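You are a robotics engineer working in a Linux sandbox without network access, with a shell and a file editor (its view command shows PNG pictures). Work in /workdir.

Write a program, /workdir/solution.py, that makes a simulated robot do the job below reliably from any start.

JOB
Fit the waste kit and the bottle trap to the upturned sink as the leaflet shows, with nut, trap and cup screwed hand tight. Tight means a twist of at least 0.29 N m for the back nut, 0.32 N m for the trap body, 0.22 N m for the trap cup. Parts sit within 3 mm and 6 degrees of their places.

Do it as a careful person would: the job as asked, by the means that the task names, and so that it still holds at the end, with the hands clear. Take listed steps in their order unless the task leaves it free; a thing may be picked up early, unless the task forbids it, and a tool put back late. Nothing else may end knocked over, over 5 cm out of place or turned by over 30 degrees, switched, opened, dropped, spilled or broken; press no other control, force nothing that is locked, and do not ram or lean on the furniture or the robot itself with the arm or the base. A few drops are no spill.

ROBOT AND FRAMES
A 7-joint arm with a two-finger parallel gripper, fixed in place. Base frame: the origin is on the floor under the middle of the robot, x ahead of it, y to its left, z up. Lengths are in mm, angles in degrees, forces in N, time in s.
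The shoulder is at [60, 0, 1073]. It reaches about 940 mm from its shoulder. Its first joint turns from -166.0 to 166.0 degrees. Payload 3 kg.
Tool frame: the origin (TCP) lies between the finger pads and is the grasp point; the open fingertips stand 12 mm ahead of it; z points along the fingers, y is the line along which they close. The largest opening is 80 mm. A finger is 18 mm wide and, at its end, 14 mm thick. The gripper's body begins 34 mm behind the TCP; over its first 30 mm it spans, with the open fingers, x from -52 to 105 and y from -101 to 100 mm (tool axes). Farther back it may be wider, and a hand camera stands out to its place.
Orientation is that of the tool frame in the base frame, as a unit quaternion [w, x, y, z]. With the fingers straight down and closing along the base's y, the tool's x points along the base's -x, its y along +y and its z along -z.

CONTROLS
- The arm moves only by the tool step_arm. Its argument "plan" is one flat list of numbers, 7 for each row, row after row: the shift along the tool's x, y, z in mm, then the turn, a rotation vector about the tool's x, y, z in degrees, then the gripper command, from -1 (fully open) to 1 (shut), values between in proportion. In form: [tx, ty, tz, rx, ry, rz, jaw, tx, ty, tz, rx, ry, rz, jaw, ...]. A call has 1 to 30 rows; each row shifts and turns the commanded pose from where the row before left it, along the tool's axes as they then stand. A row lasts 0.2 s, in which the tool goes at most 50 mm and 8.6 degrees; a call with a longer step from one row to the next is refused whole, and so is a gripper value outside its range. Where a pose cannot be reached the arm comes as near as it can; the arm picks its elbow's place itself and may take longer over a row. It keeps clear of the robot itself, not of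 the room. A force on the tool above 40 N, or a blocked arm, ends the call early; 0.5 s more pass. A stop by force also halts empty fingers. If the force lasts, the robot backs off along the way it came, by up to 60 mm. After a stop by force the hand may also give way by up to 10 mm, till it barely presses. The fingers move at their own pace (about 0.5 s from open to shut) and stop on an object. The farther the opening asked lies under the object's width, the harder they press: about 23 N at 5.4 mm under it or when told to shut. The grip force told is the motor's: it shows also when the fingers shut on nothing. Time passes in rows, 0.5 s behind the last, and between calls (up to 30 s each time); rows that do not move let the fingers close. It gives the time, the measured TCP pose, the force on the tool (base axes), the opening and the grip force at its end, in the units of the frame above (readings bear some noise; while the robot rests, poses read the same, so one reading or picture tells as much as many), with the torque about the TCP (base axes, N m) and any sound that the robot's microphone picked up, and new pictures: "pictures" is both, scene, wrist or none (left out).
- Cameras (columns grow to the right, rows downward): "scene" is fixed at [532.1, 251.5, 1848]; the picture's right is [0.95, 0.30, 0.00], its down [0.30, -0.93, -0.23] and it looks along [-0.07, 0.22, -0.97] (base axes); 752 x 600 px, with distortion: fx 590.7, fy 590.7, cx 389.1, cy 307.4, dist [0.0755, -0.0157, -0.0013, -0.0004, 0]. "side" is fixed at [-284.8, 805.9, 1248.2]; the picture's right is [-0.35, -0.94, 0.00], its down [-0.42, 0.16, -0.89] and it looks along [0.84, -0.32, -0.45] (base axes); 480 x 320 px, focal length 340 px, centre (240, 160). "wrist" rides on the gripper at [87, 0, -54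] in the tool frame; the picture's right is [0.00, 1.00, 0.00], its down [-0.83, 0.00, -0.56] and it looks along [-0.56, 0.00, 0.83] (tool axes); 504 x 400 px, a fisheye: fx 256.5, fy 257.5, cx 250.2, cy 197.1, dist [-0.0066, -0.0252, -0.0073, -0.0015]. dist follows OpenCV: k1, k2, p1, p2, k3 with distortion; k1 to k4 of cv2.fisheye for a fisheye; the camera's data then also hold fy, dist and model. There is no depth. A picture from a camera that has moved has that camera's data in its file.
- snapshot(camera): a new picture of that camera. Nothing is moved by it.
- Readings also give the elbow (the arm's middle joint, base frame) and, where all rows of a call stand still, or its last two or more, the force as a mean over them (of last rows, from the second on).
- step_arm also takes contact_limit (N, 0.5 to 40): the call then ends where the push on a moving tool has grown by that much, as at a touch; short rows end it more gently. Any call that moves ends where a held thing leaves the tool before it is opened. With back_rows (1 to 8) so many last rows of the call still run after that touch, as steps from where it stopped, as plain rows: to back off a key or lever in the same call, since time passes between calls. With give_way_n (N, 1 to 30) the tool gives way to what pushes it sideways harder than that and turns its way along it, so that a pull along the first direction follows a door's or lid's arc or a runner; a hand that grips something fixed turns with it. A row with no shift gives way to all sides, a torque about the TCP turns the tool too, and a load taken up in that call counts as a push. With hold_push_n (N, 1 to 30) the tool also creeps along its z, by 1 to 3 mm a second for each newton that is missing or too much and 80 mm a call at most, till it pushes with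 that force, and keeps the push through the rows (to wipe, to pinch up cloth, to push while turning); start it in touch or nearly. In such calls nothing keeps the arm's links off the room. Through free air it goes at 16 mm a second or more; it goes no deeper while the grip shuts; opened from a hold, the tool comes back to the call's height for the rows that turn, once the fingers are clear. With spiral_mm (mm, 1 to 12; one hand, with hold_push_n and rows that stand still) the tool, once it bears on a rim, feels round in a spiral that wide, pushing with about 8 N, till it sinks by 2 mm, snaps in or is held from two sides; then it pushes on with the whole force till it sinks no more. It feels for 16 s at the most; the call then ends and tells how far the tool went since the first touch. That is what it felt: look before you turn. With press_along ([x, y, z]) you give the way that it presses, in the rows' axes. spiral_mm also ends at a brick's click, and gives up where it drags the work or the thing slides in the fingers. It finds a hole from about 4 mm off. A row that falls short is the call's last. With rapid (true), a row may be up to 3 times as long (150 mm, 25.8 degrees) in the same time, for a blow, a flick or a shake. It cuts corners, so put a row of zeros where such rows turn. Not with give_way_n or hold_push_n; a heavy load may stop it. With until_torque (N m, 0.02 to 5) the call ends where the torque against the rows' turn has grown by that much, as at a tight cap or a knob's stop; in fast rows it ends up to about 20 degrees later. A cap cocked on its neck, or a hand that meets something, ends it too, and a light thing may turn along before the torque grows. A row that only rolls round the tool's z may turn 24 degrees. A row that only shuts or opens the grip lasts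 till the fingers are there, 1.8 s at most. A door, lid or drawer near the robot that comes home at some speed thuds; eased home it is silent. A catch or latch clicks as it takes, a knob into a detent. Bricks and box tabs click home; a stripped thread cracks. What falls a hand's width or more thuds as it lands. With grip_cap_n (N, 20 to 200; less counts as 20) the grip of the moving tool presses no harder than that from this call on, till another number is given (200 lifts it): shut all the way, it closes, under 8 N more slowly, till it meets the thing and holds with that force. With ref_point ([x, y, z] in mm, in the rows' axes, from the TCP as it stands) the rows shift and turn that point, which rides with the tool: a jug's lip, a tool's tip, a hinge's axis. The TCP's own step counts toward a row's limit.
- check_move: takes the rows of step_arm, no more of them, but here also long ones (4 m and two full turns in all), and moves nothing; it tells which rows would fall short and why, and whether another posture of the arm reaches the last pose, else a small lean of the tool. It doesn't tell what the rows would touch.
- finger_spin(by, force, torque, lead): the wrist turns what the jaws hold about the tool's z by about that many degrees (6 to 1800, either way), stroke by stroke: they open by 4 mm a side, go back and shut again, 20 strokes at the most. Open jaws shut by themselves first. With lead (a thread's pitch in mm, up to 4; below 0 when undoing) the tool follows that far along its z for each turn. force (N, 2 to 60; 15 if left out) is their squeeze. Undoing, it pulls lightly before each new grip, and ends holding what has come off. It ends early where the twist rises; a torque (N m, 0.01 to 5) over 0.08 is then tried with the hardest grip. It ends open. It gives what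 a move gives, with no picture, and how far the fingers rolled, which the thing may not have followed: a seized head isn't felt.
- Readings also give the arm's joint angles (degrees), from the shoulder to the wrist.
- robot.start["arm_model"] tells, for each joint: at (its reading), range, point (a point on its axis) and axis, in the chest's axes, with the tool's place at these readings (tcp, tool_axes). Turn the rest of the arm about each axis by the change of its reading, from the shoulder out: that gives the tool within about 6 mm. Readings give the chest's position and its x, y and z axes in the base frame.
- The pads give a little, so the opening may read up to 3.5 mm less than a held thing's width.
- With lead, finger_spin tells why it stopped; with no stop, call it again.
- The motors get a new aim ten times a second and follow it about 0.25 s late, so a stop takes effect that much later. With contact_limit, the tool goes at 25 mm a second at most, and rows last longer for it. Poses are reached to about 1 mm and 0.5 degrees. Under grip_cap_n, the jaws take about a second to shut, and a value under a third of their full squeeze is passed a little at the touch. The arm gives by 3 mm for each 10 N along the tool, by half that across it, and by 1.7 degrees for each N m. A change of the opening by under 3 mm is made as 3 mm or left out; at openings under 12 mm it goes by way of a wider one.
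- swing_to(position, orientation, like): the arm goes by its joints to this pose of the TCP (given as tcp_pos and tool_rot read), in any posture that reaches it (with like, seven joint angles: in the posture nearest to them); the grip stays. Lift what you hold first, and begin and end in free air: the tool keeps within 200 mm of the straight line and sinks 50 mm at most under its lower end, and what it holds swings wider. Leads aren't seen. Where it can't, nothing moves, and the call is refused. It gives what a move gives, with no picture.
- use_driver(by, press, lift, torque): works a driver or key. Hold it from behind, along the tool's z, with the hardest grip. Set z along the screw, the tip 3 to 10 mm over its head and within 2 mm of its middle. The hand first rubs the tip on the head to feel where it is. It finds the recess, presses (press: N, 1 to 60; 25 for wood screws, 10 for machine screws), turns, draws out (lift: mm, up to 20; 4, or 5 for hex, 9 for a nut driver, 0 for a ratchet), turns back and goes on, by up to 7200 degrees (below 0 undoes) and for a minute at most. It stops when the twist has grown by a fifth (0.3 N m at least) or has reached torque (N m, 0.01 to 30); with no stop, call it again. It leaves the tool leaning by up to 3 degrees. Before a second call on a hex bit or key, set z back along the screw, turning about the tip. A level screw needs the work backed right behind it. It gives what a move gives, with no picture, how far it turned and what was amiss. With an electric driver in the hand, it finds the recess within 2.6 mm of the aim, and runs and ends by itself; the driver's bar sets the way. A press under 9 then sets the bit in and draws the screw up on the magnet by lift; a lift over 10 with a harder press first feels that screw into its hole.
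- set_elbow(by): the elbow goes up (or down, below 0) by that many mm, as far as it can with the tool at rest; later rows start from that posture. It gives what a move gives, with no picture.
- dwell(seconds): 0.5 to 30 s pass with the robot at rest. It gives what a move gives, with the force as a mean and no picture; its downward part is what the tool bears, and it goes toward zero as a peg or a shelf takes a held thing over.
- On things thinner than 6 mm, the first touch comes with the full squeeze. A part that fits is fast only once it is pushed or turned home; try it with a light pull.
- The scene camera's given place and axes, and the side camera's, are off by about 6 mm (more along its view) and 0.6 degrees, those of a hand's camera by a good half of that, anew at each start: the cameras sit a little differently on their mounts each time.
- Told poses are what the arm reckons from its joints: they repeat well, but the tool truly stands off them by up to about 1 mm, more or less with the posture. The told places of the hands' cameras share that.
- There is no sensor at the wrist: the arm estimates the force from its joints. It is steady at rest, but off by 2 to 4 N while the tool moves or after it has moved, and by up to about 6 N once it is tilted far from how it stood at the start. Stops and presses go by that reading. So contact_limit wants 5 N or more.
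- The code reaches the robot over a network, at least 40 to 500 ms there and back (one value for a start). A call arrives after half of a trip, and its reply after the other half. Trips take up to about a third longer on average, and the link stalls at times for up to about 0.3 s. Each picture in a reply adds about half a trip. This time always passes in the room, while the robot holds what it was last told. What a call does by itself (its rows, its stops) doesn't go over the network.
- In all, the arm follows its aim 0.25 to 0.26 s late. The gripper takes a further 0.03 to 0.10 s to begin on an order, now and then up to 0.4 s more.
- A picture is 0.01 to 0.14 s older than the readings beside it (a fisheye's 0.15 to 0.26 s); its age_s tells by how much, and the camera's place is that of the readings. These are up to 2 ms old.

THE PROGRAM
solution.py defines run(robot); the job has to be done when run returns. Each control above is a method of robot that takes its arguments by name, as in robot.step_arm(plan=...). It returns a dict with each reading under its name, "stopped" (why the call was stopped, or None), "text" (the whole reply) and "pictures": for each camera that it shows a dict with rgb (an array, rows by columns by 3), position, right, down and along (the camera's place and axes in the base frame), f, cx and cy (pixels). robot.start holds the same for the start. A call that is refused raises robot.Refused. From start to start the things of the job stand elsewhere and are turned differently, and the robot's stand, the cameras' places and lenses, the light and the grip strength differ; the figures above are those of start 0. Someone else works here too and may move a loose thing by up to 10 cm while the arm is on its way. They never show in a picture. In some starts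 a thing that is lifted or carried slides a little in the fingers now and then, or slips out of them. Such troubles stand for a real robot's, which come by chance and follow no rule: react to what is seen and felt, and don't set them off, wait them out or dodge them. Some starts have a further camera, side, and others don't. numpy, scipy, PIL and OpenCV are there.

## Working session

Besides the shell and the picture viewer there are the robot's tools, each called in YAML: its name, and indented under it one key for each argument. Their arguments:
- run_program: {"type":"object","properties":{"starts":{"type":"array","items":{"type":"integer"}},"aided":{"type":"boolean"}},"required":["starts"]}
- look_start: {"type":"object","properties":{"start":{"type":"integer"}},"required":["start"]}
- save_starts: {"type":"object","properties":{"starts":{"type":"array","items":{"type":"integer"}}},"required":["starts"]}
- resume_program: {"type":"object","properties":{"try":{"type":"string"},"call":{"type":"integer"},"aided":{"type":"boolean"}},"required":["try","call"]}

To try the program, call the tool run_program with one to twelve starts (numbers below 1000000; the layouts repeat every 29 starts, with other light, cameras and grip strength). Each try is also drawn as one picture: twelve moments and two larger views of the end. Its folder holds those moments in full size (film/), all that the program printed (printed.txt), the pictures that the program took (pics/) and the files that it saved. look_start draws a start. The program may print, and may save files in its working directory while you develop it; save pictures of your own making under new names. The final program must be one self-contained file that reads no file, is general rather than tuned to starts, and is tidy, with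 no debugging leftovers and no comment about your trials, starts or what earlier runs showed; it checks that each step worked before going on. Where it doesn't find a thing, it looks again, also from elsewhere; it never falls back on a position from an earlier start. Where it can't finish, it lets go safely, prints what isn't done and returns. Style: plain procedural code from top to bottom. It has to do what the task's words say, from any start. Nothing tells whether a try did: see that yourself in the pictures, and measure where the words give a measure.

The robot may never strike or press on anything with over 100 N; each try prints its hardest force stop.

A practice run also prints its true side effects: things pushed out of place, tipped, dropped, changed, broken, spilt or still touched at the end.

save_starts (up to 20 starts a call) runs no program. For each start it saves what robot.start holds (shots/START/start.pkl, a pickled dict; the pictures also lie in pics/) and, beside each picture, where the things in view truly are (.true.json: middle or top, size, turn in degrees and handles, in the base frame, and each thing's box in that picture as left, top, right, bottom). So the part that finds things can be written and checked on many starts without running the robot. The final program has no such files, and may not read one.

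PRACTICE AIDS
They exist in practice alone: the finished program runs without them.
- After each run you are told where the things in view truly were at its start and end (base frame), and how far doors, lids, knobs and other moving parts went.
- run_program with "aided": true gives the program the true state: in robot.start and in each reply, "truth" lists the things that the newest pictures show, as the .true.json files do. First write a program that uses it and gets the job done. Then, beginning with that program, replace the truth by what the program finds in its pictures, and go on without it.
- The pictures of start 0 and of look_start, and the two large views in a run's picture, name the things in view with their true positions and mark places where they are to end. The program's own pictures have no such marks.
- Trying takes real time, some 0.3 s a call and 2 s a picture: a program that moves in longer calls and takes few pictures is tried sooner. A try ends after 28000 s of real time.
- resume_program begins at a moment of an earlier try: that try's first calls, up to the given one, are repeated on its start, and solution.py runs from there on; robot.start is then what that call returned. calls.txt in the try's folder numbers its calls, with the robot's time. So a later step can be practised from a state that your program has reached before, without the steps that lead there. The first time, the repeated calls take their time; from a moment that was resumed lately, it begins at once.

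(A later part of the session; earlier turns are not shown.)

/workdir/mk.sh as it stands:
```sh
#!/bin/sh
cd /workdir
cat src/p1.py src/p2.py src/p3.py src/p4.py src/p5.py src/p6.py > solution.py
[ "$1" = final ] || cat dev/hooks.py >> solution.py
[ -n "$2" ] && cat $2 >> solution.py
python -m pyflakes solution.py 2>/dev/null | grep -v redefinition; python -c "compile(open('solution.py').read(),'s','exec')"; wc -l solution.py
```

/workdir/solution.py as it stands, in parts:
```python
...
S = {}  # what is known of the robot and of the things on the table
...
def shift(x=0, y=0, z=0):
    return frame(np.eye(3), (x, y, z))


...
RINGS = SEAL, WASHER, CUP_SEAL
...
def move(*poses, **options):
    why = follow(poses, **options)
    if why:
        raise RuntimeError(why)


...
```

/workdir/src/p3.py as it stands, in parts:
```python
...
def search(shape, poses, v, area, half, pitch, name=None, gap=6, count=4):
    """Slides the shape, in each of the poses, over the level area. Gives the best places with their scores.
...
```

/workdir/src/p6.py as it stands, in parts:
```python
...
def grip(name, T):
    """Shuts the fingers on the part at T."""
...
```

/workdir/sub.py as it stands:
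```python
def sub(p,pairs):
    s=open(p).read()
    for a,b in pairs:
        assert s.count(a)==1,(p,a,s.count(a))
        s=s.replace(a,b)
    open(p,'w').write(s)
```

```bash
cd /workdir && cat src/p6.py
```

```text
# ---------------------------------------------------------------- handling a part

def load():
    """The pose of the held part."""
    return S['tool'] @ S['grip']


def on_sink(T):
    return inv(S['sink']) @ T


def holds(name):
    """Whether the fingers stand as far apart as they do on that part."""
    return abs(S['opening'] - WIDTH[name]) < 2.5


def check_grip():
    """Makes sure that the part is still in the fingers, and measures how it sits there.

    Gives the picture and the share of the part's outline that was found in it.
    """
    name, v = S['held'], look()
    if not holds(name):
        raise RuntimeError(f'the {name} is not in the fingers')
    share, T = fit(SHAPE[name], load(), [v], (0.7, 0.7, 0.7, 3, 3, 3))
    slid = S['grip']
    for mm, reaches in ((6, FAR), (2.5, NEAR)):
        jolts = [shift(x, 0, z) @ turn('y', 2 * a) for x in (0, mm, -mm) for z in (0, mm, -mm) for a in (0, mm, -mm)]
        better, U = best(fit(SHAPE[name], S['tool'] @ jolt @ slid, [v], (3, 3, 3, 4, 4, 4), reaches) for jolt in jolts)
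        slid = inv(S['tool']) @ U
    if better > share + 0.1:
        share, T = better, U
    soft = name in (SEAL, CUP_SEAL) and apart(T, load())[0] < 8  # it bends in the grip, which misleads the fit by a little
    if share > 0.35 and not soft:
        S['grip'] = inv(S['tool']) @ T
    return v, share


def creep(goal, force=7):
    """Moves the tool slowly towards a pose until it feels a touch twice in one place. Gives how far it still has to go."""
    left = np.inf
    for _ in range(4):
        why = follow([goal], mm=4, contact_limit=force)
        if not why:
            return 0
        if 'as much as was asked' not in why:
            raise RuntimeError(why)
        before, left = left, apart(S['tool'], goal)[0]
        if before - left < 1:
            break
    return left


def grip(name, T):
    """Shuts the fingers on the part at T."""
    S['taken'] = S['tool']
    jaws(0)
    if not -2.5 < S['opening'] - WIDTH[name] < 6:
        raise RuntimeError(f'the fingers have not met the {name}')
    S['held'], S['grip'] = name, inv(S['tool']) @ T
    S['grip'][1, 3] = np.sign(S['grip'][1, 3]) * max(0, GRIPS[name][0][1] - 0.5)  # the pads have drawn it between them


def take(name, T, g):
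    """Takes the loose part at T with the grasp g, after a last look at it."""
    jaws(gape(name))
    travel(T @ g @ shift(z=-45))
    share, seen = fit(SHAPE[name], T, [look()], (2, 2, 0.5, 0.5, 0.5, 1), NEAR, neighbours(name, T))
    if share < 0.38 or apart(T, seen)[0] > 5:
        raise RuntimeError(f'the {name} is no longer where it was')
    goal = seen @ g
    move(goal @ shift(z=-35), mm=10)
    left = creep(goal)
    if left > 5:
        raise RuntimeError(f'something is in the way to the {name}')
    if left:
        move(S['tool'] @ shift(z=-0.7))
    grip(name, seen)
    move(shift(z=25) @ S['tool'], mm=8)
    check_grip()


def lift_off():
    """Lifts the held part a little on the stack, and tells whether it is free. If the sink comes along, it goes down again."""
    low = S['tool']
    draw_back(shift(z=25) @ low)
    views, others = [look()], [(SHAPE[S['held']], load())]
    stayed, carried = (fit(stack() + PAD, T, views, (2, 2, 0.3, 1, 1, 1), others=others)[0]
                       for T in (S['sink'], S['tool'] @ inv(low) @ S['sink']))
    if carried < max(stayed, 0.35):
        return True
    creep(low)
    return False


def let_go():
    name, S['held'] = S['held'], None
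    S['at'][name] = load()
    jaws(WIDTH[name] + 11)


def put_down(goal):
    """Lowers the held part till it stands, with the tool about at the goal, and draws the hand back."""
    move(shift(z=15) @ goal, mm=8)
    creep(shift(z=-6) @ goal)
    move(shift(z=1) @ S['tool'])
    let_go()
    move(shift(z=20) @ S['tool'] @ shift(z=-30), mm=12)


def relocate(name, spot):
    """Puts the held part down in that pose, and looks how it has come to rest."""
    travel(shift(z=30) @ spot @ inv(S['grip']))
    check_grip()
    put_down(spot @ inv(S['grip']))
    locate(name)


def make_room(name):
    """Puts aside the nearest of the loose parts around one that cannot be grasped. Tells whether there was one."""
    distance = {other: apart(T, S['at'][name])[0] for other, T in S['at'].items() if other != name and other not in S['fitted']}
    for other in sorted(distance, key=distance.get):
        way = distance[other] < 170 and plan(other, aside=True)
        if way:
            take(other, *way[:2])
            relocate(other, way[2])
            return True
    return False


def fetch(name):
    """Takes the part with a grasp that serves to fit it; if there is none, it first puts the part down another way."""
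    for _ in range(7):
        if name not in S['at']:
            raise RuntimeError(f'the {name} is not to be found')
        way = plan(name)
        if not way and make_room(name):
            continue
        way = way or plan(name, least=-3)
        if not way:
            raise RuntimeError(f'the {name} cannot be grasped where it lies')
        take(name, *way[:2])
        if way[2] is None:
            return
        relocate(name, way[2])
    raise RuntimeError(f'the {name} cannot be brought into a good grasp')


def recover():
    """After a mishap: lays a held part back where it came from, lets go of anything else, and draws the hand back."""
    name = S['held']
    in_the_air = gaps(S['tool'][None, :3, 3], solids(name))[0] > 13
    held = name and (holds(name) or in_the_air and S['opening'] > 1.5)
    if held and (norm(on_sink(load())[:2, 3]) > 15 or lift_off()):
        draw_back(shift(z=15 if S['tool'][2, 3] < SINK_TOP else 70) @ S['tool'])
        travel(shift(z=30) @ S['taken'])
        put_down(S['taken'])
        S['offered'].discard(name)
        return
    if name:
        S['at'][name], S['held'] = load(), None
    if S['reply']['grasp_force'] > 5:
        jaws(min(80, S['opening'] + 14))
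    draw_back(S['tool'] @ shift(z=-45))


# ---------------------------------------------------------------- fitting a part

HEADINGS = {COLLAR: (-4.5, 4.5), BODY: (-4, 7.5)}  # tightening the cup turns the body back a little
ENTRY = {COLLAR: 31, NUT: 51, BODY: 101, TUBE: 136.5, CUP: 163}  # where a part's middle is when it is to be let go, pushed or turned
THREAD = {NUT: (2.3, 0.35, 0.45), BODY: (2.3, 0.38, 0.54), CUP: (2.7, 0.3, 0.38)}  # the pitch; the twists (N m) to seat and to tighten
SURE = {SEAL: 0.54, WASHER: 0.3, CUP_SEAL: 0.3}  # how good a fit on the stack must be; a shadow can look like the black seal


def find_stack(shape, views, others):
    """Measures the sink's place anew, as it shifts a little under the work. Tells whether it is still about there."""
    slack = 3, 3, 0.1, 0.01, 0.01, 0.7
    share, sink = fit(shape, S['sink'], views, slack, others=others)
    if share < 0.55:
        share, sink = best(fit(shape, S['sink'] @ shift(x, y), views, slack, others=others) for x in (0, 5, -5) for y in (0, 5, -5))
    if share > 0.4:
        S['sink'] = sink
        S['fixtures'] = fixtures()
    return share > 0.4


def line_up(name):
    """Brings the held part over the stack, in line with it, and gives the tool's pose there."""
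    poses, cost = hover_costs(name, inv(S['grip'])[None])
    pose = on_sink(poses[cost.argmin()])
    for _ in range(4):
        hover = S['sink'] @ pose @ inv(S['grip'])
        travel(shift(*unit(hover[:3, 0] * [1, 1, 0]) * -45) @ hover)
        v, share = check_grip()
        if not find_stack(stack(), [v], [(SHAPE[name], load())]):
            raise RuntimeError('the sink is no longer where it was')
        before = S['grip']
        hover = S['sink'] @ pose @ inv(before)
        if share < 0.42 or lean(hover) > 25:
            break
        move(hover, mm=15)
        check_grip()
        distance, angle = apart(before, S['grip'])
        if distance < 1.5 and angle < 3:
            S['grip'] = before
            return hover
    raise RuntimeError(f'the {name} has slid in the fingers')


def drop_on(name):
    """Lets a ring fall over the stack from as low as the inner finger allows."""
    hover = line_up(name)
    tips = apply(hover, np.array([(x, 0, 12) for x in (-9, 9)]))[:, 2].min()
    goal = shift(z=SINK_TOP + stack_top(name) + 2 - tips) @ hover
    move(goal, mm=8)
    settle(goal)
    let_go()


def press(force, **options):
    """Presses the held part straight down."""
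    step([np.zeros(6)] * 10, hold_push_n=force, press_along=[float(-x) for x in S['tool'][2, :3]], **options)


def entered(name, T):
    return T[2, 3] < ENTRY[name] + 2.8


def lower_on(name):
    """Lowers the part over the stack, and feels round for the way in where it meets a rim."""
    for _ in range(3):
        hover = line_up(name)
        move(shift(z=-15) @ hover, mm=8)
        settle(shift(z=-15) @ hover)
        creep(shift(z=ENTRY[name] - (0 if name == COLLAR else 6) - on_sink(hover @ S['grip'])[2, 3]) @ hover)
        if not entered(name, on_sink(load())):
            press(9, spiral_mm=3)
        if entered(name, on_sink(load())) or not lift_off():
            return
        draw_back(shift(z=hover[2, 3] - S['tool'][2, 3]) @ S['tool'])
    raise RuntimeError(f'the {name} does not go on')


def on_axis(height, way):
    """The tool's pose on the stack's axis, straight down, so high over the sink's top, with its x at that heading."""
    return shift(*S['sink'][:2, 3], SINK_TOP + height) @ turn('z', way) @ DOWN


def grip_height(name, T):
    """How high over the sink's top the TCP holds the part that is at T on the stack."""
    return max(T[2, 3] + GRIPS[name][0][2] + 12, stack_top(name) - 30)


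def spin(name, by, torque):
    """Turns the part between the fingers. Tells whether it stopped at that twist or, undoing, whether it has come off."""
    why = note(S['robot'].finger_spin(by=by, force=20, torque=torque, lead=np.sign(by) * THREAD[name][0]))['stopped'] or ''
    S['jaw'] = 1 - min(S['opening'], 80) / 40
    if why and by > 0 and 'torque asked' not in why:
        raise RuntimeError(why)
    return ('torque asked' if by > 0 else 'come off') in why


def screw(name):
    """Screws home the part between the fingers, and tightens it by a short turn: slipping fingers would drag the sink."""
    if not any(spin(name, 800, THREAD[name][1]) for _ in range(4)):
        raise RuntimeError(f'the {name} does not take on its thread')
    S['stops'][name] += 1
    S['stops'][name] += spin(name, 35, THREAD[name][2])


def tight(name):
    """A screwed part counts as tight once it has stood two twists."""
    return name not in THREAD or S['stops'][name] > 1


def rise(name):
    """Draws the open hand up off the stack."""
    draw_back(shift(z=max(15, SINK_TOP + max(stack_top(name), SEAT[name] + half_height(name)) + 30 - S['tool'][2, 3])) @ S['tool'])


def set_on(name):
    """Puts the held part on the stack and brings it home."""
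    S['offered'].add(name)
    if name in RINGS:
        drop_on(name)
    else:
        lower_on(name)
    if name == TUBE:
        press(20)
    if name in (COLLAR, TUBE):
        let_go()
    if name in THREAD:
        goal = on_axis(grip_height(name, on_sink(load())), heading(S['tool']))
        distance, angle = apart(S['tool'], goal)
        if distance > 2 or angle > 2.5:
            let_go()
            move(goal, mm=5)
            settle(goal)
        S['at'][name], S['held'] = load(), None
        screw(name)
    rise(name)


def inspect(name):
    """Looks at the stack from three sides. Gives the part's pose on it, in the sink's frame, or None if it is not there."""
    for _ in range(2):
        seat = S['sink'] @ shift(z=SEAT[name])
        views = look_around(seat[:3, 3] + [0, 0, half_height(name)], 3)
        if find_stack(stack() + PAD, views, [(SHAPE[name], seat)]):
            break
        find_sink()
    if name not in S['offered']:
        return None
    quality, T = fit_on_stack(name, views)
    return T if quality > SURE.get(name, 0.43) else None


def fit_on_stack(name, views):
    """The best fit of a part that sits or hangs on the stack: its quality, and its pose in the sink's frame."""
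    others = [(stack(), S['sink'])]
    starts = [S['sink'] @ shift(z=z) for z in np.arange(SEAT[name], stack_top(name) + half_height(name) + 3, 5)]
    fits = [judge(name, T, views, (2, 2, 3, 3, 3, 3), others, NEAR) for T in starts]
    quality, T = best(fits)
    if quality < 0.5 or name in KEYED or not seated(name, on_sink(T)):
        fits.append(best_fit(name, starts[::2], views, others))
        hanging = [T @ turn('z', a) @ turn('y', 27) @ shift(6) for T in starts[1::2] for a in range(0, 360, 45) if name in RINGS]
        fits += [judge(name, T, views, (4, 4, 4, 8, 8, 8), others) for T in hanging]
    return best((quality * credible(name, quality, on_sink(T)), on_sink(T)) for quality, T in fits)


def credible(name, quality, T):
    """Whether to believe a fit at T on the stack: a seated ring shows clearly, and no other part dips below its seat."""
    if name in RINGS:
        return norm(T[:2, 3]) < 15 and (quality > 0.45 or lean(T) > 10)
    return norm(T[:2, 3]) < 15 and T[2, 3] - 30 * np.sin(np.radians(lean(T))) > SEAT[name] - 5


def seated(name, T):
    """Whether a part at T in the sink's frame is in its place."""
    aligned = name not in KEYED or HEADINGS[name][0] < heading(T) < HEADINGS[name][1]
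    return norm(T[:2, 3]) < 2.5 and -5 < T[2, 3] - SEAT[name] < 2.8 and lean(T) < 4.5 and aligned


# ---------------------------------------------------------------- mending

def come_down(name, height, way, opening, force=7):
    """Comes down on the stack's axis with the fingers so far apart, to that height or a touch. Gives what is left to go."""
    poses = np.array([on_axis(height, way), on_axis(height, way + 180)])
    goal = poses[np.abs(postures(poses)[0][:, 6] + 60).argmin()]
    over = shift(z=max(SINK_TOP + stack_top(name), apply(S['at'][name], hull(name))[:, 2].max()) + 20 - goal[2, 3]) @ goal
    travel(over)
    jaws(opening)
    settle(over)
    return creep(goal, force)


def free_ring(name, T):
    """Pinches a ring that hangs on the stack, lets it fall again from level over the middle, and strokes it down."""
    (inner, _), (outer, _) = SHAPE[name][0][1][:2]
    normal = T[:3, 2] * np.sign(T[2, 2])
    way = heading(S['sink']) + np.degrees(np.arctan2(normal[1], normal[0]))
    come_down(name, max(T[2, 3] + 5, SEAT[name] + 12, stack_top(name) - 30), way, 76)
    jaws(2 * outer - 3)
    ring_pose, up = shift(*apply(S['sink'], T[:3, 3])), shift(z=9)
    levelling = nudge(np.r_[0, 0, 0, unit(np.cross(S['sink'][:3, :3] @ normal, [0, 0, 1])) * min(lean(T), 20)])
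    follow([up @ S['tool'], up @ shift(*S['sink'][:2, 3], ring_pose[2, 3]) @ levelling @ inv(ring_pose) @ S['tool']], mm=8)
    jaws(2 * outer + 10)
    rise(name)
    come_down(name, grip_height(name, shift(z=SEAT[name] + 8)), way + 90, 2 * inner + 2)


def take_off(name, T):
    """Takes the part between the fingers off the stack again; it is unscrewed first if need be."""
    S['stops'][name] = 0
    if name in THREAD and entered(name, T):
        if not any(spin(name, -800, 0.7) for _ in range(4)):
            raise RuntimeError(f'the {name} does not come off its thread')
        T = on_sink(S['tool'] @ DOWN @ shift(z=-GRIPS[name][0][2] - 12))
    grip(name, S['sink'] @ T)
    poses = free_poses(name)
    spot = poses[(effort(name, poses, inv(S['grip'])[None])[:, 0] + np.linspace(0, 3, len(poses))).argmin()]
    S['taken'] = spot @ inv(S['grip'])
    recover()


def mend(name, T):
    """Puts right a part that is on the stack at T, but not in its place or not tight."""
    if name in RINGS:
        free_ring(name, T)
    elif name == TUBE:
        come_down(name, SEAT[TUBE] + half_height(TUBE), heading(S['sink']) + 90, 20, 25)
    elif come_down(name, grip_height(name, T), heading(S['sink'] @ T) + (90 if name == BODY else 0), 80) > 3:
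        raise RuntimeError(f'the fingers do not get round the {name}')
    elif not tight(name) and entered(name, T) and lean(T) < 5:
        screw(name)
    else:
        return take_off(name, T)
    rise(name)


# ---------------------------------------------------------------- the job

def install(name):
    """Fits one part. After each try it looks where things are now, and goes on from there."""
    mishap = False
    for attempt in range(8):
        try:
            if mishap:
                recover()
            mishap, T = False, inspect(name) if attempt else None
            if T is None:
                for other in PARTS[PARTS.index(name):]:
                    if attempt or other not in S['at']:
                        locate(other)
                fetch(name)
                set_on(name)
                continue
            S['at'][name] = S['sink'] @ T
            if seated(name, T) and tight(name):
                S['fitted'][name] = shift(z=SEAT[name]) @ turn('z', heading(T))
                return
            mend(name, T)
        except (RuntimeError, S['robot'].Refused) as why:
            print(f'{name}: {why}')
            mishap = True
            if S['knocks'] > 2:
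                break
    if mishap:
        recover()
    raise RuntimeError(f'the {name} could not be fitted')


def run(robot):
    S.update(robot=robot, jaw=-1, held=None, at={}, fitted={}, offered=set(), stops=dict.fromkeys(PARTS, 0), fixtures=[], knocks=0)
    S['off'] = {'wrist': np.zeros(6), 'scene': np.zeros(6)}
    learn_arm(robot.start)
    note(robot.start)
    try:
        find_sink()
        for name in PARTS:
            install(name)
        park(near_side())
    except (RuntimeError, robot.Refused) as why:
        print(f'Stopped: {why}. Not fitted:', ', '.join(name for name in PARTS if name not in S['fitted']) or 'nothing')
        if S['held']:
            follow([shift(z=BOARD - S['tool'][2, 3]) @ S['tool']], mm=4, contact_limit=8)
            let_go()
        draw_back(shift(z=80) @ S['tool'])
```

```bash
cd /workdir && cat dev/t17.py dev/hooks.py dev/q.py tmp/x2.py tmp/x4.py sub.py dev/t9.py
```

```text
exec(open('/workdir/dev/q.py').read())
import re
def flutes(T,views,ks=(12,),r=30.4):
    total=np.zeros(len(ks),complex); n=0
    for v in views:
        P,D=circle(r,7*np.sign(apply(inv(T),camera(v)[:3,3])[2]),1.5)
        W=apply(T,P); goal,across,strength=edges_near(v,W,D@T[:3,:3].T,2)
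        uv=project(v,W); scale=((project(v,apply(T,P*[1+1/r,1+1/r,1]))-uv)*across).sum(1)
        off=((goal-uv)*across).sum(1)/scale; w=np.clip(strength/30,0,1)*in_sight(v,W)
        a=np.arctan2(P[:,1],P[:,0]); off=off-np.average(off,weights=w)
        total+=[(w*off*np.exp(1j*k*a)).sum() for k in ks]; n+=w.sum()
    return 2*np.abs(total)/n
if __name__=='__main__':
  R=[]
  for f in sorted(glob.glob('/workdir/runs/03*/log.txt')):
    run=f.split('/')[-2]; k=0
    for l in open(f):
        m=re.search(r'locate back nut q([\d.]+) \[([^\]]*)\] h(\S+) l(\S+) err \[([^\]]*)\].* t(\d+) v(\d+)$',l)
        if m and norm([float(x) for x in m.group(5).split()])<5:
            t=int(m.group(6)); k+=1
            if t<5 and k>2: continue
            n=int(m.group(7)); views=[lv(run,n-1),lv(run,n)]
            T=shift(*[float(x) for x in m.group(2).split()])
            T=best(fit(SHAPE[NUT],T@j,views,(1,1,1,10,10,10),FAR) for j in [EYE]+[turn(a,b) for a in 'xy' for b in (-15,15)])[1]
            R.append((t,run,n,flutes(T,views,(10,11,12,13,14,16))))
  up=np.array([x[3] for x in R if x[0]<90]); dn=np.array([x[3] for x in R if x[0]>90])
  print(len(up),np.percentile(up,[0,5,50,100],axis=0)); print(len(dn),np.percentile(dn,[0,50,100],axis=0))


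# ================= dev hooks =================
import pickle as _pk, time as _tm, traceback as _tb, copy as _cp
np.set_printoptions(suppress=True, linewidth=220, precision=1)
_L = {'n': 0, 'truth': {}, 'depth': 0, 'calls': 0}
def _log(*a):
    with open('log.txt', 'a') as f: print(f"{S['reply']['t'] if 'reply' in S else 0:6.0f} c{_L['calls']:<4d}" + ' ' * _L['depth'], *a, file=f)
def _ps(T):
    return 'None' if T is None else f"{T[:3, 3].round(1)} h{heading(T):.1f} l{np.degrees(np.arccos(np.clip(T[2, 2], -1, 1))):.1f}"
def _tr(n):
    t = _L['truth'].get(n)
    return f"TRUE {t['centre']} y{t['yaw']} t{t['tilt']}" if t else ''
def _er(n, T):
    t = _L['truth'].get(n)
    if not t or T is None: return ''
    c = apply(T, np.array([{COLLAR: 17.4, BODY: 15.3}.get(n, 0), 0, 0]))
    return f"err {(c - t['centre']).round(1)} y{t['yaw']} t{t['tilt']}"
_note = note
def note(r):
    _L['calls'] += 1
    for t in r.get('truth') or []: _L['truth'][t['name']] = t
    out = _note(r)
    if r.get('stopped') and 'as much as was asked' not in r['stopped'] and 'torque asked' not in r['stopped']: _log('  STOP', r['stopped'][:70], S['tool'][:3, 3], 'F', r['wrist_force'])
    snd = [l for l in r.get('text', '').split('\n') if 'sound' in l or 'heard' in l]
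    if snd: _log('  SOUND', snd)
    return out
_look = look
def look(name='wrist'):
    v = _look(name); _L['n'] += 1
    d = {k: x for k, x in v.items() if k not in ('img', 'log', 'rgb')}
    d['png'] = cv2.imencode('.png', v['rgb'])[1]
    d['truth'] = S['reply'].get('truth')
    d['S'] = {k: x for k, x in S.items() if k not in ('robot', 'reply', 'scene')}
    d['joints'] = S['reply']['joint angles']
    _pk.dump(d, open(f"v{_L['n']:03d}.pkl", 'wb'))
    return v
def _wrap(fn, after):
    f = globals()[fn]
    def w(*a, **k):
        _L['depth'] += 1
        try: r = f(*a, **k)
        except Exception as e:
            _L['depth'] -= 1; _log(f'!! {fn} {a[0] if a and isinstance(a[0], str) else ""}: {type(e).__name__} {e}'[:200], 'q', _L.get('q'), 'w', S['opening'], f"v{_L['n']}"); raise
        _L['depth'] -= 1
        if after:
            m = after(r, *a, **k)
            if m is not None: _log(fn, m, f"v{_L['n']}")
        return r
    globals()[fn] = w
_best = best
def best(fits):
    r = _best(fits); _L['q'] = round(float(r[0]), 2); return r
_judge = judge
def judge(*a, **k):
    r = _judge(*a, **k); _L['q'] = round(float(r[0]), 2); return r
_fit = fit
def fit(*a, **k):
    r = _fit(*a, **k); _L['share'] = round(float(r[0]), 2); return r
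def _desc(r, name, **k):
    if r is None: return f'{name} NO GRASP {k}'
    T, g, P = r; W = T @ g; Q, m = postures(W[None])
    s = f"{name} tilt{np.degrees(np.arccos(np.clip(-g[2, 2], -1, 1))):.0f} lean{lean(W):.0f} m{m[0]:.0f} room{clearance(W[None], Q, gape(name), solids(name))[0]:.1f} z{g[2, 3]:.0f}"
    if P is not None: s += f" -> {(inv(S['board']) @ P)[:2, 3].round()} {'up' if P[2, 2] > .9 else 'LYING' if abs(P[2, 2]) < .9 else 'DOWN'} lean{lean(P @ g):.0f}"
    return s
_wrap('calibrate', lambda r, *a: f"{r} {_ps(S['sink'])} {S['off']['wrist']}")
_wrap('locate', lambda r, n: f"{n} q{_L['q']} {_ps(S['at'].get(n))} {_er(n, S['at'].get(n))}")
_wrap('plan', _desc)
_wrap('check_grip', lambda r: f"s{r[1]:.2f} w{S['opening']} {_ps(S['grip'])} {_er(S['held'], load())}")
_wrap('take', None)
_wrap('put_down', lambda r, g: f"{_ps(S['tool'])}")
_wrap('find_stack', lambda r, *a: f"s{_L['share']} {_ps(S['sink'])} {_tr('upturned sink')}")
_wrap('creep', lambda r, g, *a: f"left {r:.1f} " + (f"part {_ps(on_sink(load()))}" if S['held'] else ''))
_wrap('spin', lambda r, *a: f"{a} {r} {[l for l in S['reply']['text'].split(chr(10)) if 'roll' in l]} {on_sink(S['tool'])[:3, 3]} w{S['opening']} j{np.round(S['reply']['joint angles'])}")
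_wrap('inspect', lambda r, n: f"{n} q{_L['q']} {_ps(r)} {_tr(n)}")
_wrap('recover', lambda r: '')
_wrap('lift_off', lambda r: f'{r} {_tr("upturned sink")}')
_wrap('mend', lambda r, n, T: n)
_wrap('travel', None)
_wrap('come_down', lambda r, *a: f"{a} left {r:.1f} {_ps(on_sink(S['tool']))}")
_wrap('press', lambda r, *a, **k: f"{a} {k} part {_ps(on_sink(load()))} F{S['reply']['wrist_force']} w{S['opening']} {[l for l in S['reply']['text'].split(chr(10)) if 'touch' in l or 'spiral' in l]}")
_wrap('rise', lambda r, n: f"{on_sink(S['tool'])[:3, 3]}")
_wrap('let_go', lambda r: f"{on_sink(S['tool'])[:3, 3]} F{S['reply']['wrist_force']}")
_wrap('install', lambda r, n: f'=== {n} DONE cpu {_tm.process_time():.0f}')
_run = run
def run(robot):
    try: _run(robot)
    except Exception:
        _log(_tb.format_exc()); print(_tb.format_exc()[-600:])
    _log('END', list(S['fitted']))
import sys,pickle,glob,json,time,os
sys.path.insert(0,'/workdir')
from tools_m import montage
for f in ('p1','p2','p3','p4','p5','p6'):
    exec(compile(open(f'/workdir/src/{f}.py').read(),f,'exec'))
np.set_printoptions(suppress=True, linewidth=200, precision=2)
def lv(run,n,state=True):
    d=pickle.load(open(glob.glob(f'/workdir/runs/{run}*/v{n:03d}.pkl')[0],'rb'))
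    d['rgb']=cv2.imdecode(d.pop('png'),1)
    v=view_of(d,d['hand'])
    if state:
        S.clear(); S.update(d['S']); S['reply']={'joint angles':d['joints']}
        if 'leaflet' in S and 'sink' in S: S['fixtures']=fixtures()
    v['truth']={t['name']:t for t in d.get('truth') or []}
    return v
def draw(im,v,shape,T,col,sc=1,gap=2,others=()):
    P,D=outline(shape,apply(inv(T),camera(v)[:3,3]),gap); W=apply(T,P); W=W[unhidden(v,W,others)]
    if len(W)==0: return
    for x,y in (project(v,W)+.5)*sc-.5: 
        if 0<=x<im.shape[1]-1 and 0<=y<im.shape[0]-1: im[int(round(y)),int(round(x))]=col
def pic(v,sc=1,txt=None):
    im=cv2.resize(v['rgb'][:,:,::-1].copy(),None,fx=sc,fy=sc,interpolation=cv2.INTER_CUBIC)
    if txt: cv2.putText(im,str(txt),(5,18),0,0.55,(0,255,255),2)
    return im
def ps(T): return 'None' if T is None else f"{T[:3, 3].round(1)} h{heading(T):.1f} l{np.degrees(np.arccos(np.clip(T[2, 2], -1, 1))):.1f}"
def err(n,T,t):
    return (apply(T,np.array([{COLLAR:17.4,BODY:15.3}.get(n,0),0,0]))-t['centre']).round(1)

# ---- injection: open the jaws in transit near the sink
DROP = {}
_step0 = step
def step(rows, **o):
    name = S['held']
    if name in DROP and name in S['offered'] and not o and len(rows) > 1:
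        T = S['tool']
        for i, row in enumerate(rows):
            T = T @ nudge(np.asarray(row, float))
            if norm(on_sink(T @ S['grip'])[:2, 3]) < DROP[name]: break
        else: return _step0(rows, **o)
        r = DROP.pop(name)
        S['jaw'], old = 1 - (WIDTH[name] + 8) / 40, S['jaw']
        plan_ = [float(x) for k, row in enumerate(list(rows[:i + 3])[:28] + [np.zeros(6)] * 2) for x in (*row, S['jaw'] if k > i else old)]
        note(S['robot'].step_arm(plan=plan_))
        if WIDTH[name] < 10: jaws(30)
        jaws(0)
        _log('DROP', name, f'r{r:.0f}'); _L['dropped'] = name
        raise RuntimeError('injected drop')
    return _step0(rows, **o)
def _where(name):
    t = _L['truth'].get(name)
    return f"{apply(inv(S['sink']), np.array(t['centre'], float)).round(0)} t{t['tilt']}"

# ---- injection: open the jaws in transit near the sink
DROP = {}
_step0 = step
def step(rows, **o):
    name = S['held']
    if name in DROP and name in S['offered'] and not o and len(rows) > 1:
        T = S['tool']
        for i, row in enumerate(rows):
            T = T @ nudge(np.asarray(row, float))
            if norm(on_sink(T @ S['grip'])[:2, 3]) < DROP[name]: break
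        else: return _step0(rows, **o)
        r = DROP.pop(name)
        S['jaw'], old = 1 - (WIDTH[name] + 8) / 40, S['jaw']
        plan_ = [float(x) for k, row in enumerate(list(rows[:i + 3])[:28] + [np.zeros(6)] * 2) for x in (*row, S['jaw'] if k > i else old)]
        note(S['robot'].step_arm(plan=plan_))
        if WIDTH[name] < 10: jaws(30)
        jaws(0)
        _log('DROP', name, f'r{r:.0f}'); _L['dropped'] = name
        raise RuntimeError('injected drop')
    return _step0(rows, **o)
def _where(name):
    t = _L['truth'].get(name)
    return f"{apply(inv(S['sink']), np.array(t['centre'], float)).round(0)} t{t['tilt']}"
_install0 = install
def install(name):
    if name == SEAL:
        rng = np.random.default_rng(int(S['sink'][0, 3] * 1000))
        for i in list(rng.permutation([0, 1, 2, 3])[:2]) + list(rng.permutation([4, 5, 6, 7])[:1]): DROP[PARTS[i]] = rng.uniform(55, 230)
        _log('DROPS', DROP)
    _L['lost'] = 0
    _install0(name)
    if _L.get('dropped') == name: _log('RESULT ok', name, _L.get('landed'))
_inspect0 = inspect
def inspect(name):
    r = _inspect0(name)
    if _L.get('dropped') == name and _L.get('landed_for') != name: _L['landed_for'], _L['landed'] = name, _where(name)
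    return r
_fetch0 = fetch
def fetch(name):
    try: _fetch0(name)
    except RuntimeError as e:
        if 'found' in str(e) or 'cannot be' in str(e):
            _L['lost'] += 1
            if _L['lost'] > 1:
                _log('RESULT FAIL', name, _L.get('landed'), _where(name), e); S['knocks'] = 9
        raise
def sub(p,pairs):
    s=open(p).read()
    for a,b in pairs:
        assert s.count(a)==1,(p,a,s.count(a))
        s=s.replace(a,b)
    open(p,'w').write(s)
exec(open('/workdir/dev/o.py').read())
S['fitted']={}
def desc(name,T,g,P):
    W=T@g; Q,m=postures(W[None])
    s=f"t{np.degrees(np.arccos(np.clip(-g[2,2],-1,1))):.0f} l{lean(W):.0f} m{m[0]:.0f} r{clearance(W[None],Q,gape(name),solids(name))[0]:.1f} z{g[2,3]:.0f}"
    if P is not None: s+=f" -> {(inv(S['board'])@P)[:2,3].round()} {'up' if P[2,2]>.9 else 'LY' if abs(P[2,2])<.9 else 'DOWN'} l{lean(P@g):.0f} |"
    return s
for run in RUNS[int(sys.argv[1])::2]:
    tr=load_state(run); S['at']=pickle.load(open(run+'/at.pkl','rb'))
    for n in PARTS:
        t0=time.time(); out=''
        try:
            for k in range(4):
                r=plan(n)
                if r is None: out+=' RELAXED'; r=plan(n,least=-3)
                if r is None: raise RuntimeError('none')
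                T,g,P=r; out+=' '+desc(n,T,g,P)
                if P is None: break
                S['at'][n]=P
        except RuntimeError as e: out+=' FAIL '+str(e)
        if k>1 or 'FAIL' in out or 'RELAX' in out or (n!=BODY and (k or lean(T@g)>14)): print(int(run[-2:])%29,f'{n:16s} {time.time()-t0:.0f}s',out)
        S['at'][n]=S['sink']@shift(z=SEAT[n])
```

```bash
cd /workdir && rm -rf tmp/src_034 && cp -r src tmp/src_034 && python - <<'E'
import glob,re
import numpy as np
rows=[]
for f in sorted(glob.glob('runs/0[23]*/log.txt')):
    L=open(f).read().split('\n'); cur=None
    for i,l in enumerate(L):
        m=re.search(r'plan (back nut|trap body|trap cup|dip tube|overflow collar)',l)
        if m: cur=m.group(1)
        m=re.search(r'creep left ([\d.]+) part \[\s*(\S+)\s+(\S+)\s+(\S+?)\s*\]',l)
        if m and cur=='back nut' and abs(float(m.group(2)))<6 and abs(float(m.group(3)))<6:
            rows.append((f.split('/')[1][:12],float(m.group(1)),float(m.group(4))))
print(len(rows)); print(sorted(rows,key=lambda r:r[2])[:12]); print(sorted(rows,key=lambda r:r[2])[-8:])
E
grep -h "inspect overflow collar" runs/03*/log.txt | awk '{print $6}' | sort | uniq -c
```

```text
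68
[('034_start164', 0.0, 44.9), ('034_start166', 0.0, 45.2), ('028_start127', 5.4, 50.3), ('030_start131', 5.4, 50.4), ('034_start160', 5.4, 50.4), ('032_start149', 5.5, 50.5), ('022_start116', 5.8, 50.8), ('030_start137', 5.8, 50.8), ('031_start135', 5.8, 50.8), ('031_start141', 5.8, 50.8), ('022_start120', 5.9, 50.9), ('031_start139', 5.9, 50.9)]
[('022_start120', 14.0, 59.0), ('022_start120', 14.7, 59.7), ('022_start120', 14.7, 59.7), ('022_start120', 16.1, 61.1), ('022_start120', 16.2, 61.2), ('022_start120', 16.2, 61.2), ('022_start120', 16.3, 61.3), ('022_start120', 17.0, 62.0)]
      1 q0.29
      2 q0.3
      1 q0.33
      1 q0.36
      1 q0.46
      1 q0.47
      1 q0.49
      2 q0.5
      1 q0.51
      1 q0.52
      1 q0.53
      3 q0.59
      3 q0.6
      4 q0.63
      1 q0.64
      1 q0.66
      4 q0.68
      1 q0.69
      3 q0.7
      2 q0.71
      2 q0.72
      1 q0.73
      1 q0.75
      1 q0.77
      1 q0.78
```

```bash
cd /workdir && python - <<'E'
from sub import sub
sub('src/p6.py',[
("""    grip(name, seen)
    move(shift(z=25)""","""    grip(name, seen)
    S['offered'].discard(name)
    move(shift(z=25)"""),
("""            S['grip'] = before
            return hover
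""","""            S['grip'] = before
            S['offered'].add(name)
            return hover
"""),
("""    S['offered'].add(name)
    if name in RINGS:
        drop_on""","""    if name in RINGS:
        drop_on"""),
("""        if name not in S['at']:
            raise RuntimeError(f'the {name} is not to be found')""","""        if name not in S['at']:
            S['offered'].add(name)  # it may have fallen onto the stack
            raise RuntimeError(f'the {name} is not to be found')"""),
])
E
./mk.sh; cp solution.py tmp/sol_035.py
```

```text
1494 solution.py
```

run_program:
  starts: [167,168,169,170,171,172,173,174,175,176,177,178]
  aided: true

```text
start 167: the program ran to its end; ended at 1102 s after 349 calls; force stops 0; side effects: none; picture: runs/035_start167/film.png
truly, at the start (base frame, mm): rubber seal middle [325.0, 622.0, 762.0], turned -45.0 degrees; overflow collar middle [273.0, 697.0, 762.0], turned 41.0 degrees; slip washer middle [396.0, 693.0, 762.0], turned -45.0 degrees; dip tube middle [844.0, 73.0, 757.0], turned -138.0 degrees; cup seal middle [686.0, 262.0, 762.0], turned -45.0 degrees; back nut middle [380.0, 447.0, 759.0], turned 180.0 degrees; trap body middle [568.0, 258.0, 779.0], turned -19.0 degrees; trap cup middle [671.0, 154.0, 777.0], turned 154.0 degrees
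truly, at the end (base frame, mm): rubber seal middle [566.0, 510.0, 861.0], turned -161.0 degrees; overflow collar middle [579.0, 497.0, 873.0], turned -45.0 degrees; slip washer middle [566.0, 510.0, 885.0], turned 159.0 degrees; dip tube middle [566.0, 511.0, 974.0], turned 161.0 degrees; cup seal middle [565.0, 511.0, 980.0], turned 42.0 degrees; back nut middle [566.0, 511.0, 894.0], turned -105.0 degrees; trap body middle [577.0, 499.0, 946.0], turned -45.0 degrees; trap cup middle [566.0, 511.0, 1007.0], turned -87.0 degrees

start 168: the program ran to its end; ended at 1143 s after 356 calls; force stops 0; side effects: none; picture: runs/035_start168/film.png
truly, at the start (base frame, mm): rubber seal middle [325.0, 552.0, 762.0], turned -45.0 degrees; overflow collar middle [159.0, 626.0, 762.0], turned 46.0 degrees; slip washer middle [396.0, 622.0, 762.0], turned -45.0 degrees; dip tube middle [719.0, 261.0, 789.0], turned 83.0 degrees; cup seal middle [686.0, 191.0, 762.0], turned -45.0 degrees; back nut middle [215.0, 532.0, 759.0], turned -134.0 degrees; trap body middle [915.0, 299.0, 774.0], turned -13.0 degrees; trap cup middle [798.0, 67.0, 777.0], turned 92.0 degrees
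truly, at the end (base frame, mm): rubber seal middle [563.0, 437.0, 861.0], turned -159.0 degrees; overflow collar middle [577.0, 424.0, 873.0], turned -45.0 degrees; slip washer middle [563.0, 437.0, 885.0], turned 14.0 degrees; dip tube middle [564.0, 437.0, 974.0], turned 50.0 degrees; cup seal middle [563.0, 437.0, 980.0], turned 17.0 degrees; back nut middle [563.0, 437.0, 894.0], turned 65.0 degrees; trap body middle [574.0, 426.0, 946.0], turned -46.0 degrees; trap cup middle [563.0, 437.0, 1007.0], turned -150.0 degrees
trap cup: stopped in row 4: the held thing left the tool; the commanded pose is now the measured one

start 169: the program ran to its end; ended at 1274 s after 366 calls; force stops 0; side effects: none; picture: runs/035_start169/film.png
truly, at the start (base frame, mm): rubber seal middle [290.0, 516.0, 762.0], turned -45.0 degrees; overflow collar middle [201.0, 617.0, 762.0], turned -89.0 degrees; slip washer middle [361.0, 587.0, 762.0], turned -45.0 degrees; dip tube middle [816.0, 83.0, 789.0], turned -20.0 degrees; cup seal middle [651.0, 156.0, 762.0], turned -45.0 degrees; back nut middle [445.0, 660.0, 759.0], turned -81.0 degrees; trap body middle [766.0, 267.0, 780.0], turned 170.0 degrees; trap cup middle [907.0, 137.0, 774.0], turned -108.0 degrees; upturned sink middle [533.0, 401.0, 835.0], turned -45.0 degrees; sink kit board middle [509.0, 382.0, 750.0], turned -45.0 degrees
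truly, at the end (base frame, mm): rubber seal middle [530.0, 402.0, 861.0], turned -168.0 degrees; overflow collar middle [543.0, 389.0, 873.0], turned -45.0 degrees; slip washer middle [530.0, 401.0, 885.0], turned 16.0 degrees; dip tube middle [530.0, 401.0, 974.0], turned 98.0 degrees; cup seal middle [530.0, 401.0, 980.0], turned 15.0 degrees; back nut middle [530.0, 401.0, 894.0], turned -152.0 degrees; trap body middle [541.0, 390.0, 946.0], turned -45.0 degrees; trap cup middle [530.0, 401.0, 1007.0], turned 16.0 degrees

start 170: the program ran to its end; ended at 3730 s after 1204 calls; force stops 0; side effects: none; picture: runs/035_start170/film.png
truly, at the start (base frame, mm): rubber seal middle [219.0, 587.0, 762.0], turned -45.0 degrees; overflow collar middle [222.0, 792.0, 762.0], turned -108.0 degrees; slip washer middle [290.0, 658.0, 762.0], turned -45.0 degrees; dip tube middle [803.0, 226.0, 789.0], turned 11.0 degrees; cup seal middle [580.0, 226.0, 762.0], turned -45.0 degrees; back nut middle [103.0, 631.0, 759.0], turned -107.0 degrees; trap body middle [757.0, 303.0, 780.0], turned 143.0 degrees; trap cup middle [409.0, 264.0, 777.0], turned -99.0 degrees
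truly, at the end (base frame, mm): rubber seal middle [461.0, 469.0, 909.0], turned -155.0 degrees; overflow collar middle [222.0, 792.0, 762.0], turned -107.0 degrees; slip washer middle [694.0, 227.0, 754.0], turned 143.0 degrees; dip tube middle [803.0, 226.0, 789.0], turned 11.0 degrees; cup seal middle [694.0, 143.0, 754.0], turned -45.0 degrees; back nut middle [103.0, 631.0, 759.0], turned -107.0 degrees; trap body middle [756.0, 303.0, 780.0], turned 143.0 degrees; trap cup middle [409.0, 264.0, 777.0], turned -99.0 degrees; upturned sink middle [462.0, 472.0, 835.0], turned -45.0 degrees; sink kit board middle [438.0, 453.0, 750.0], turned -45.0 degrees; sink leaflet middle [687.0, 722.0, 873.0], turned -45.0 degrees
rubber seal: the rubber seal is no longer where it was
rubber seal: the rubber seal is not to be found
rubber seal: the rubber seal cannot be grasped where it lies
rubber seal: the rubber seal cannot be brought into a good grasp
Stopped: the rubber seal could not be fitted. Not fitted: rubber seal, overflow collar, slip washer, back nut, trap body, dip tube, cup seal, trap cup

start 171: the program ran to its end; ended at 100 s after 32 calls; force stops 0; side effects: none; picture: runs/035_start171/film.png
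truly, at the start (base frame, mm): rubber seal middle [78.0, 658.0, 762.0], turned -45.0 degrees; overflow collar middle [86.0, 523.0, 762.0], turned -20.0 degrees; slip washer middle [148.0, 728.0, 762.0], turned -45.0 degrees; dip tube middle [407.0, 212.0, 789.0], turned -120.0 degrees; cup seal middle [438.0, 297.0, 762.0], turned -45.0 degrees; back nut middle [-7.0, 734.0, 759.0], turned 70.0 degrees; trap body middle [707.0, 318.0, 776.0], turned -65.0 degrees; trap cup middle [564.0, 146.0, 773.0], turned 75.0 degrees; upturned sink middle [320.0, 542.0, 835.0], turned -45.0 degrees
truly, at the end (base frame, mm): rubber seal middle [78.0, 658.0, 762.0], turned -45.0 degrees; overflow collar middle [86.0, 523.0, 762.0], turned -20.0 degrees; slip washer middle [148.0, 728.0, 762.0], turned -45.0 degrees; dip tube middle [407.0, 212.0, 789.0], turned -120.0 degrees; cup seal middle [438.0, 297.0, 762.0], turned -45.0 degrees; back nut middle [-7.0, 734.0, 759.0], turned 70.0 degrees; trap body middle [707.0, 318.0, 776.0], turned -65.0 degrees; trap cup middle [564.0, 146.0, 773.0], turned 75.0 degrees; upturned sink middle [320.0, 542.0, 835.0], turned -45.0 degrees; sink kit board middle [297.0, 523.0, 750.0], turned -45.0 degrees; sink leaflet middle [631.0, 736.0, 873.0], turned -28.0 degrees
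Stopped: the sink is not to be found. Not fitted: rubber seal, overflow collar, slip washer, back nut, trap body, dip tube, cup seal, trap cup

start 172: the program ran to its end; ended at 1299 s after 430 calls; force stops 0; side effects: none; picture: runs/035_start172/film.png
truly, at the start (base frame, mm): rubber seal middle [184.0, 622.0, 762.0], turned -45.0 degrees; overflow collar middle [110.0, 806.0, 762.0], turned -45.0 degrees; slip washer middle [254.0, 693.0, 762.0], turned -45.0 degrees; dip tube middle [621.0, 185.0, 789.0], turned -116.0 degrees; cup seal middle [544.0, 262.0, 762.0], turned -45.0 degrees; back nut middle [190.0, 480.0, 759.0], turned -141.0 degrees; trap body middle [684.0, 378.0, 780.0], turned -136.0 degrees; trap cup middle [759.0, 334.0, 777.0], turned 113.0 degrees; upturned sink middle [426.0, 507.0, 835.0], turned -45.0 degrees
truly, at the end (base frame, mm): rubber seal middle [424.0, 508.0, 861.0], turned 10.0 degrees; overflow collar middle [438.0, 495.0, 873.0], turned -45.0 degrees; slip washer middle [424.0, 507.0, 885.0], turned -161.0 degrees; dip tube middle [424.0, 508.0, 974.0], turned -54.0 degrees; cup seal middle [424.0, 507.0, 980.0], turned 15.0 degrees; back nut middle [424.0, 508.0, 894.0], turned -84.0 degrees; trap body middle [435.0, 497.0, 946.0], turned -45.0 degrees; trap cup middle [424.0, 508.0, 1007.0], turned 176.0 degrees
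overflow collar: stopped in row 4: the held thing left the tool; the commanded pose is now the measured one

start 173: the program ran to its end; ended at 1142 s after 338 calls; force stops 0; side effects: none; picture: runs/035_start173/film.png
truly, at the start (base frame, mm): rubber seal middle [290.0, 587.0, 762.0], turned -45.0 degrees; overflow collar middle [252.0, 787.0, 762.0], turned -110.0 degrees; slip washer middle [360.0, 658.0, 762.0], turned -45.0 degrees; dip tube middle [851.0, 282.0, 789.0], turned 69.0 degrees; cup seal middle [650.0, 227.0, 762.0], turned -45.0 degrees; back nut middle [214.0, 534.0, 759.0], turned -138.0 degrees; trap body middle [754.0, 60.0, 776.0], turned 31.0 degrees; trap cup middle [744.0, 194.0, 777.0], turned -148.0 degrees
truly, at the end (base frame, mm): rubber seal middle [529.0, 471.0, 861.0], turned -171.0 degrees; overflow collar middle [542.0, 459.0, 873.0], turned -45.0 degrees; slip washer middle [529.0, 471.0, 885.0], turned -162.0 degrees; dip tube middle [528.0, 472.0, 974.0], turned -175.0 degrees; cup seal middle [528.0, 472.0, 980.0], turned -78.0 degrees; back nut middle [529.0, 472.0, 894.0], turned 66.0 degrees; trap body middle [540.0, 461.0, 946.0], turned -45.0 degrees; trap cup middle [529.0, 472.0, 1007.0], turned 173.0 degrees

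start 174: the program ran to its end; ended at 1029 s after 330 calls; force stops 0; side effects: none; picture: runs/035_start174/film.png
truly, at the start (base frame, mm): rubber seal middle [254.0, 693.0, 762.0], turned -45.0 degrees; overflow collar middle [185.0, 622.0, 762.0], turned 120.0 degrees; slip washer middle [325.0, 764.0, 762.0], turned -45.0 degrees; dip tube middle [793.0, 285.0, 789.0], turned 2.0 degrees; cup seal middle [615.0, 333.0, 762.0], turned -45.0 degrees; back nut middle [322.0, 480.0, 758.0], turned 58.0 degrees; trap body middle [722.0, 459.0, 780.0], turned -138.0 degrees; trap cup middle [708.0, 176.0, 777.0], turned 0.0 degrees
truly, at the end (base frame, mm): rubber seal middle [493.0, 580.0, 861.0], turned 12.0 degrees; overflow collar middle [505.0, 568.0, 873.0], turned -45.0 degrees; slip washer middle [494.0, 580.0, 885.0], turned 19.0 degrees; dip tube middle [494.0, 580.0, 974.0], turned 62.0 degrees; cup seal middle [494.0, 580.0, 980.0], turned 15.0 degrees; back nut middle [493.0, 580.0, 894.0], turned -41.0 degrees; trap body middle [505.0, 569.0, 946.0], turned -45.0 degrees; trap cup middle [493.0, 580.0, 1007.0], turned 62.0 degrees

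start 175: the program ran to its end; ended at 1100 s after 356 calls; force stops 0; side effects: none; picture: runs/035_start175/film.png
truly, at the start (base frame, mm): rubber seal middle [219.0, 587.0, 762.0], turned -45.0 degrees; overflow collar middle [236.0, 767.0, 762.0], turned -157.0 degrees; slip washer middle [290.0, 658.0, 762.0], turned -45.0 degrees; dip tube middle [691.0, 149.0, 789.0], turned -145.0 degrees; cup seal middle [580.0, 227.0, 762.0], turned -45.0 degrees; back nut middle [357.0, 755.0, 759.0], turned -141.0 degrees; trap body middle [736.0, 361.0, 779.0], turned -169.0 degrees; trap cup middle [655.0, 67.0, 777.0], turned -157.0 degrees; upturned sink middle [462.0, 472.0, 835.0], turned -45.0 degrees; sink kit board middle [438.0, 453.0, 750.0], turned -45.0 degrees
truly, at the end (base frame, mm): rubber seal middle [458.0, 471.0, 861.0], turned 10.0 degrees; overflow collar middle [471.0, 458.0, 873.0], turned -45.0 degrees; slip washer middle [458.0, 472.0, 885.0], turned -163.0 degrees; dip tube middle [457.0, 472.0, 974.0], turned -28.0 degrees; cup seal middle [458.0, 471.0, 980.0], turned 15.0 degrees; back nut middle [458.0, 471.0, 894.0], turned -118.0 degrees; trap body middle [469.0, 460.0, 946.0], turned -45.0 degrees; trap cup middle [458.0, 471.0, 1007.0], turned -41.0 degrees

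start 176: the program ran to its end; ended at 1097 s after 349 calls; force stops 0; side effects: none; picture: runs/035_start176/film.png
truly, at the start (base frame, mm): rubber seal middle [148.0, 516.0, 762.0], turned -45.0 degrees; overflow collar middle [176.0, 734.0, 762.0], turned 133.0 degrees; slip washer middle [219.0, 587.0, 762.0], turned -45.0 degrees; dip tube middle [541.0, 36.0, 789.0], turned -105.0 degrees; cup seal middle [509.0, 156.0, 762.0], turned -45.0 degrees; back nut middle [149.0, 393.0, 759.0], turned -121.0 degrees; trap body middle [718.0, 253.0, 778.0], turned -9.0 degrees; trap cup middle [378.0, 158.0, 777.0], turned 129.0 degrees; upturned sink middle [391.0, 401.0, 835.0], turned -45.0 degrees; sink kit board middle [368.0, 382.0, 750.0], turned -45.0 degrees
truly, at the end (base frame, mm): rubber seal middle [388.0, 403.0, 861.0], turned -168.0 degrees; overflow collar middle [400.0, 391.0, 873.0], turned -46.0 degrees; slip washer middle [388.0, 404.0, 885.0], turned -159.0 degrees; dip tube middle [388.0, 402.0, 974.0], turned 24.0 degrees; cup seal middle [388.0, 402.0, 980.0], turned 17.0 degrees; back nut middle [387.0, 403.0, 894.0], turned -72.0 degrees; trap body middle [399.0, 391.0, 946.0], turned -45.0 degrees; trap cup middle [387.0, 403.0, 1007.0], turned -139.0 degrees

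start 177: the program ran to its end; ended at 1200 s after 366 calls; force stops 0; side effects: none; picture: runs/035_start177/film.png
truly, at the start (base frame, mm): rubber seal middle [290.0, 445.0, 762.0], turned -45.0 degrees; overflow collar middle [240.0, 636.0, 762.0], turned 0.0 degrees; slip washer middle [361.0, 516.0, 762.0], turned -45.0 degrees; dip tube middle [768.0, 14.0, 789.0], turned 63.0 degrees; cup seal middle [651.0, 85.0, 762.0], turned -45.0 degrees; back nut middle [161.0, 490.0, 759.0], turned -2.0 degrees; trap body middle [811.0, 222.0, 776.0], turned 30.0 degrees; trap cup middle [730.0, -58.0, 777.0], turned 29.0 degrees; upturned sink middle [533.0, 330.0, 835.0], turned -45.0 degrees; sink kit board middle [509.0, 311.0, 750.0], turned -45.0 degrees
truly, at the end (base frame, mm): rubber seal middle [529.0, 332.0, 861.0], turned -163.0 degrees; overflow collar middle [542.0, 318.0, 873.0], turned -45.0 degrees; slip washer middle [530.0, 331.0, 885.0], turned 15.0 degrees; dip tube middle [530.0, 331.0, 974.0], turned 93.0 degrees; cup seal middle [530.0, 331.0, 980.0], turned -16.0 degrees; back nut middle [530.0, 331.0, 894.0], turned 22.0 degrees; trap body middle [541.0, 320.0, 946.0], turned -46.0 degrees; trap cup middle [530.0, 331.0, 1007.0], turned 59.0 degrees
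trap body: stopped in row 5: the held thing left the tool; the commanded pose is now the measured one

start 178: the program ran to its end; ended at 1041 s after 314 calls; force stops 0; side effects: none; picture: runs/035_start178/film.png
truly, at the start (base frame, mm): rubber seal middle [254.0, 622.0, 762.0], turned -45.0 degrees; overflow collar middle [225.0, 771.0, 762.0], turned 33.0 degrees; slip washer middle [325.0, 693.0, 762.0], turned -45.0 degrees; dip tube middle [542.0, 217.0, 789.0], turned 64.0 degrees; cup seal middle [615.0, 262.0, 762.0], turned -45.0 degrees; back nut middle [123.0, 694.0, 759.0], turned -5.0 degrees; trap body middle [832.0, 268.0, 779.0], turned -158.0 degrees; trap cup middle [718.0, 289.0, 777.0], turned 44.0 degrees; upturned sink middle [497.0, 507.0, 835.0], turned -45.0 degrees; sink kit board middle [474.0, 488.0, 750.0], turned -45.0 degrees
truly, at the end (base frame, mm): rubber seal middle [493.0, 509.0, 861.0], turned 16.0 degrees; overflow collar middle [507.0, 496.0, 873.0], turned -46.0 degrees; slip washer middle [493.0, 508.0, 885.0], turned -163.0 degrees; dip tube middle [494.0, 509.0, 974.0], turned -178.0 degrees; cup seal middle [494.0, 508.0, 980.0], turned 12.0 degrees; back nut middle [494.0, 508.0, 894.0], turned 17.0 degrees; trap body middle [505.0, 497.0, 946.0], turned -46.0 degrees; trap cup middle [494.0, 508.0, 1007.0], turned 163.0 degrees
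```

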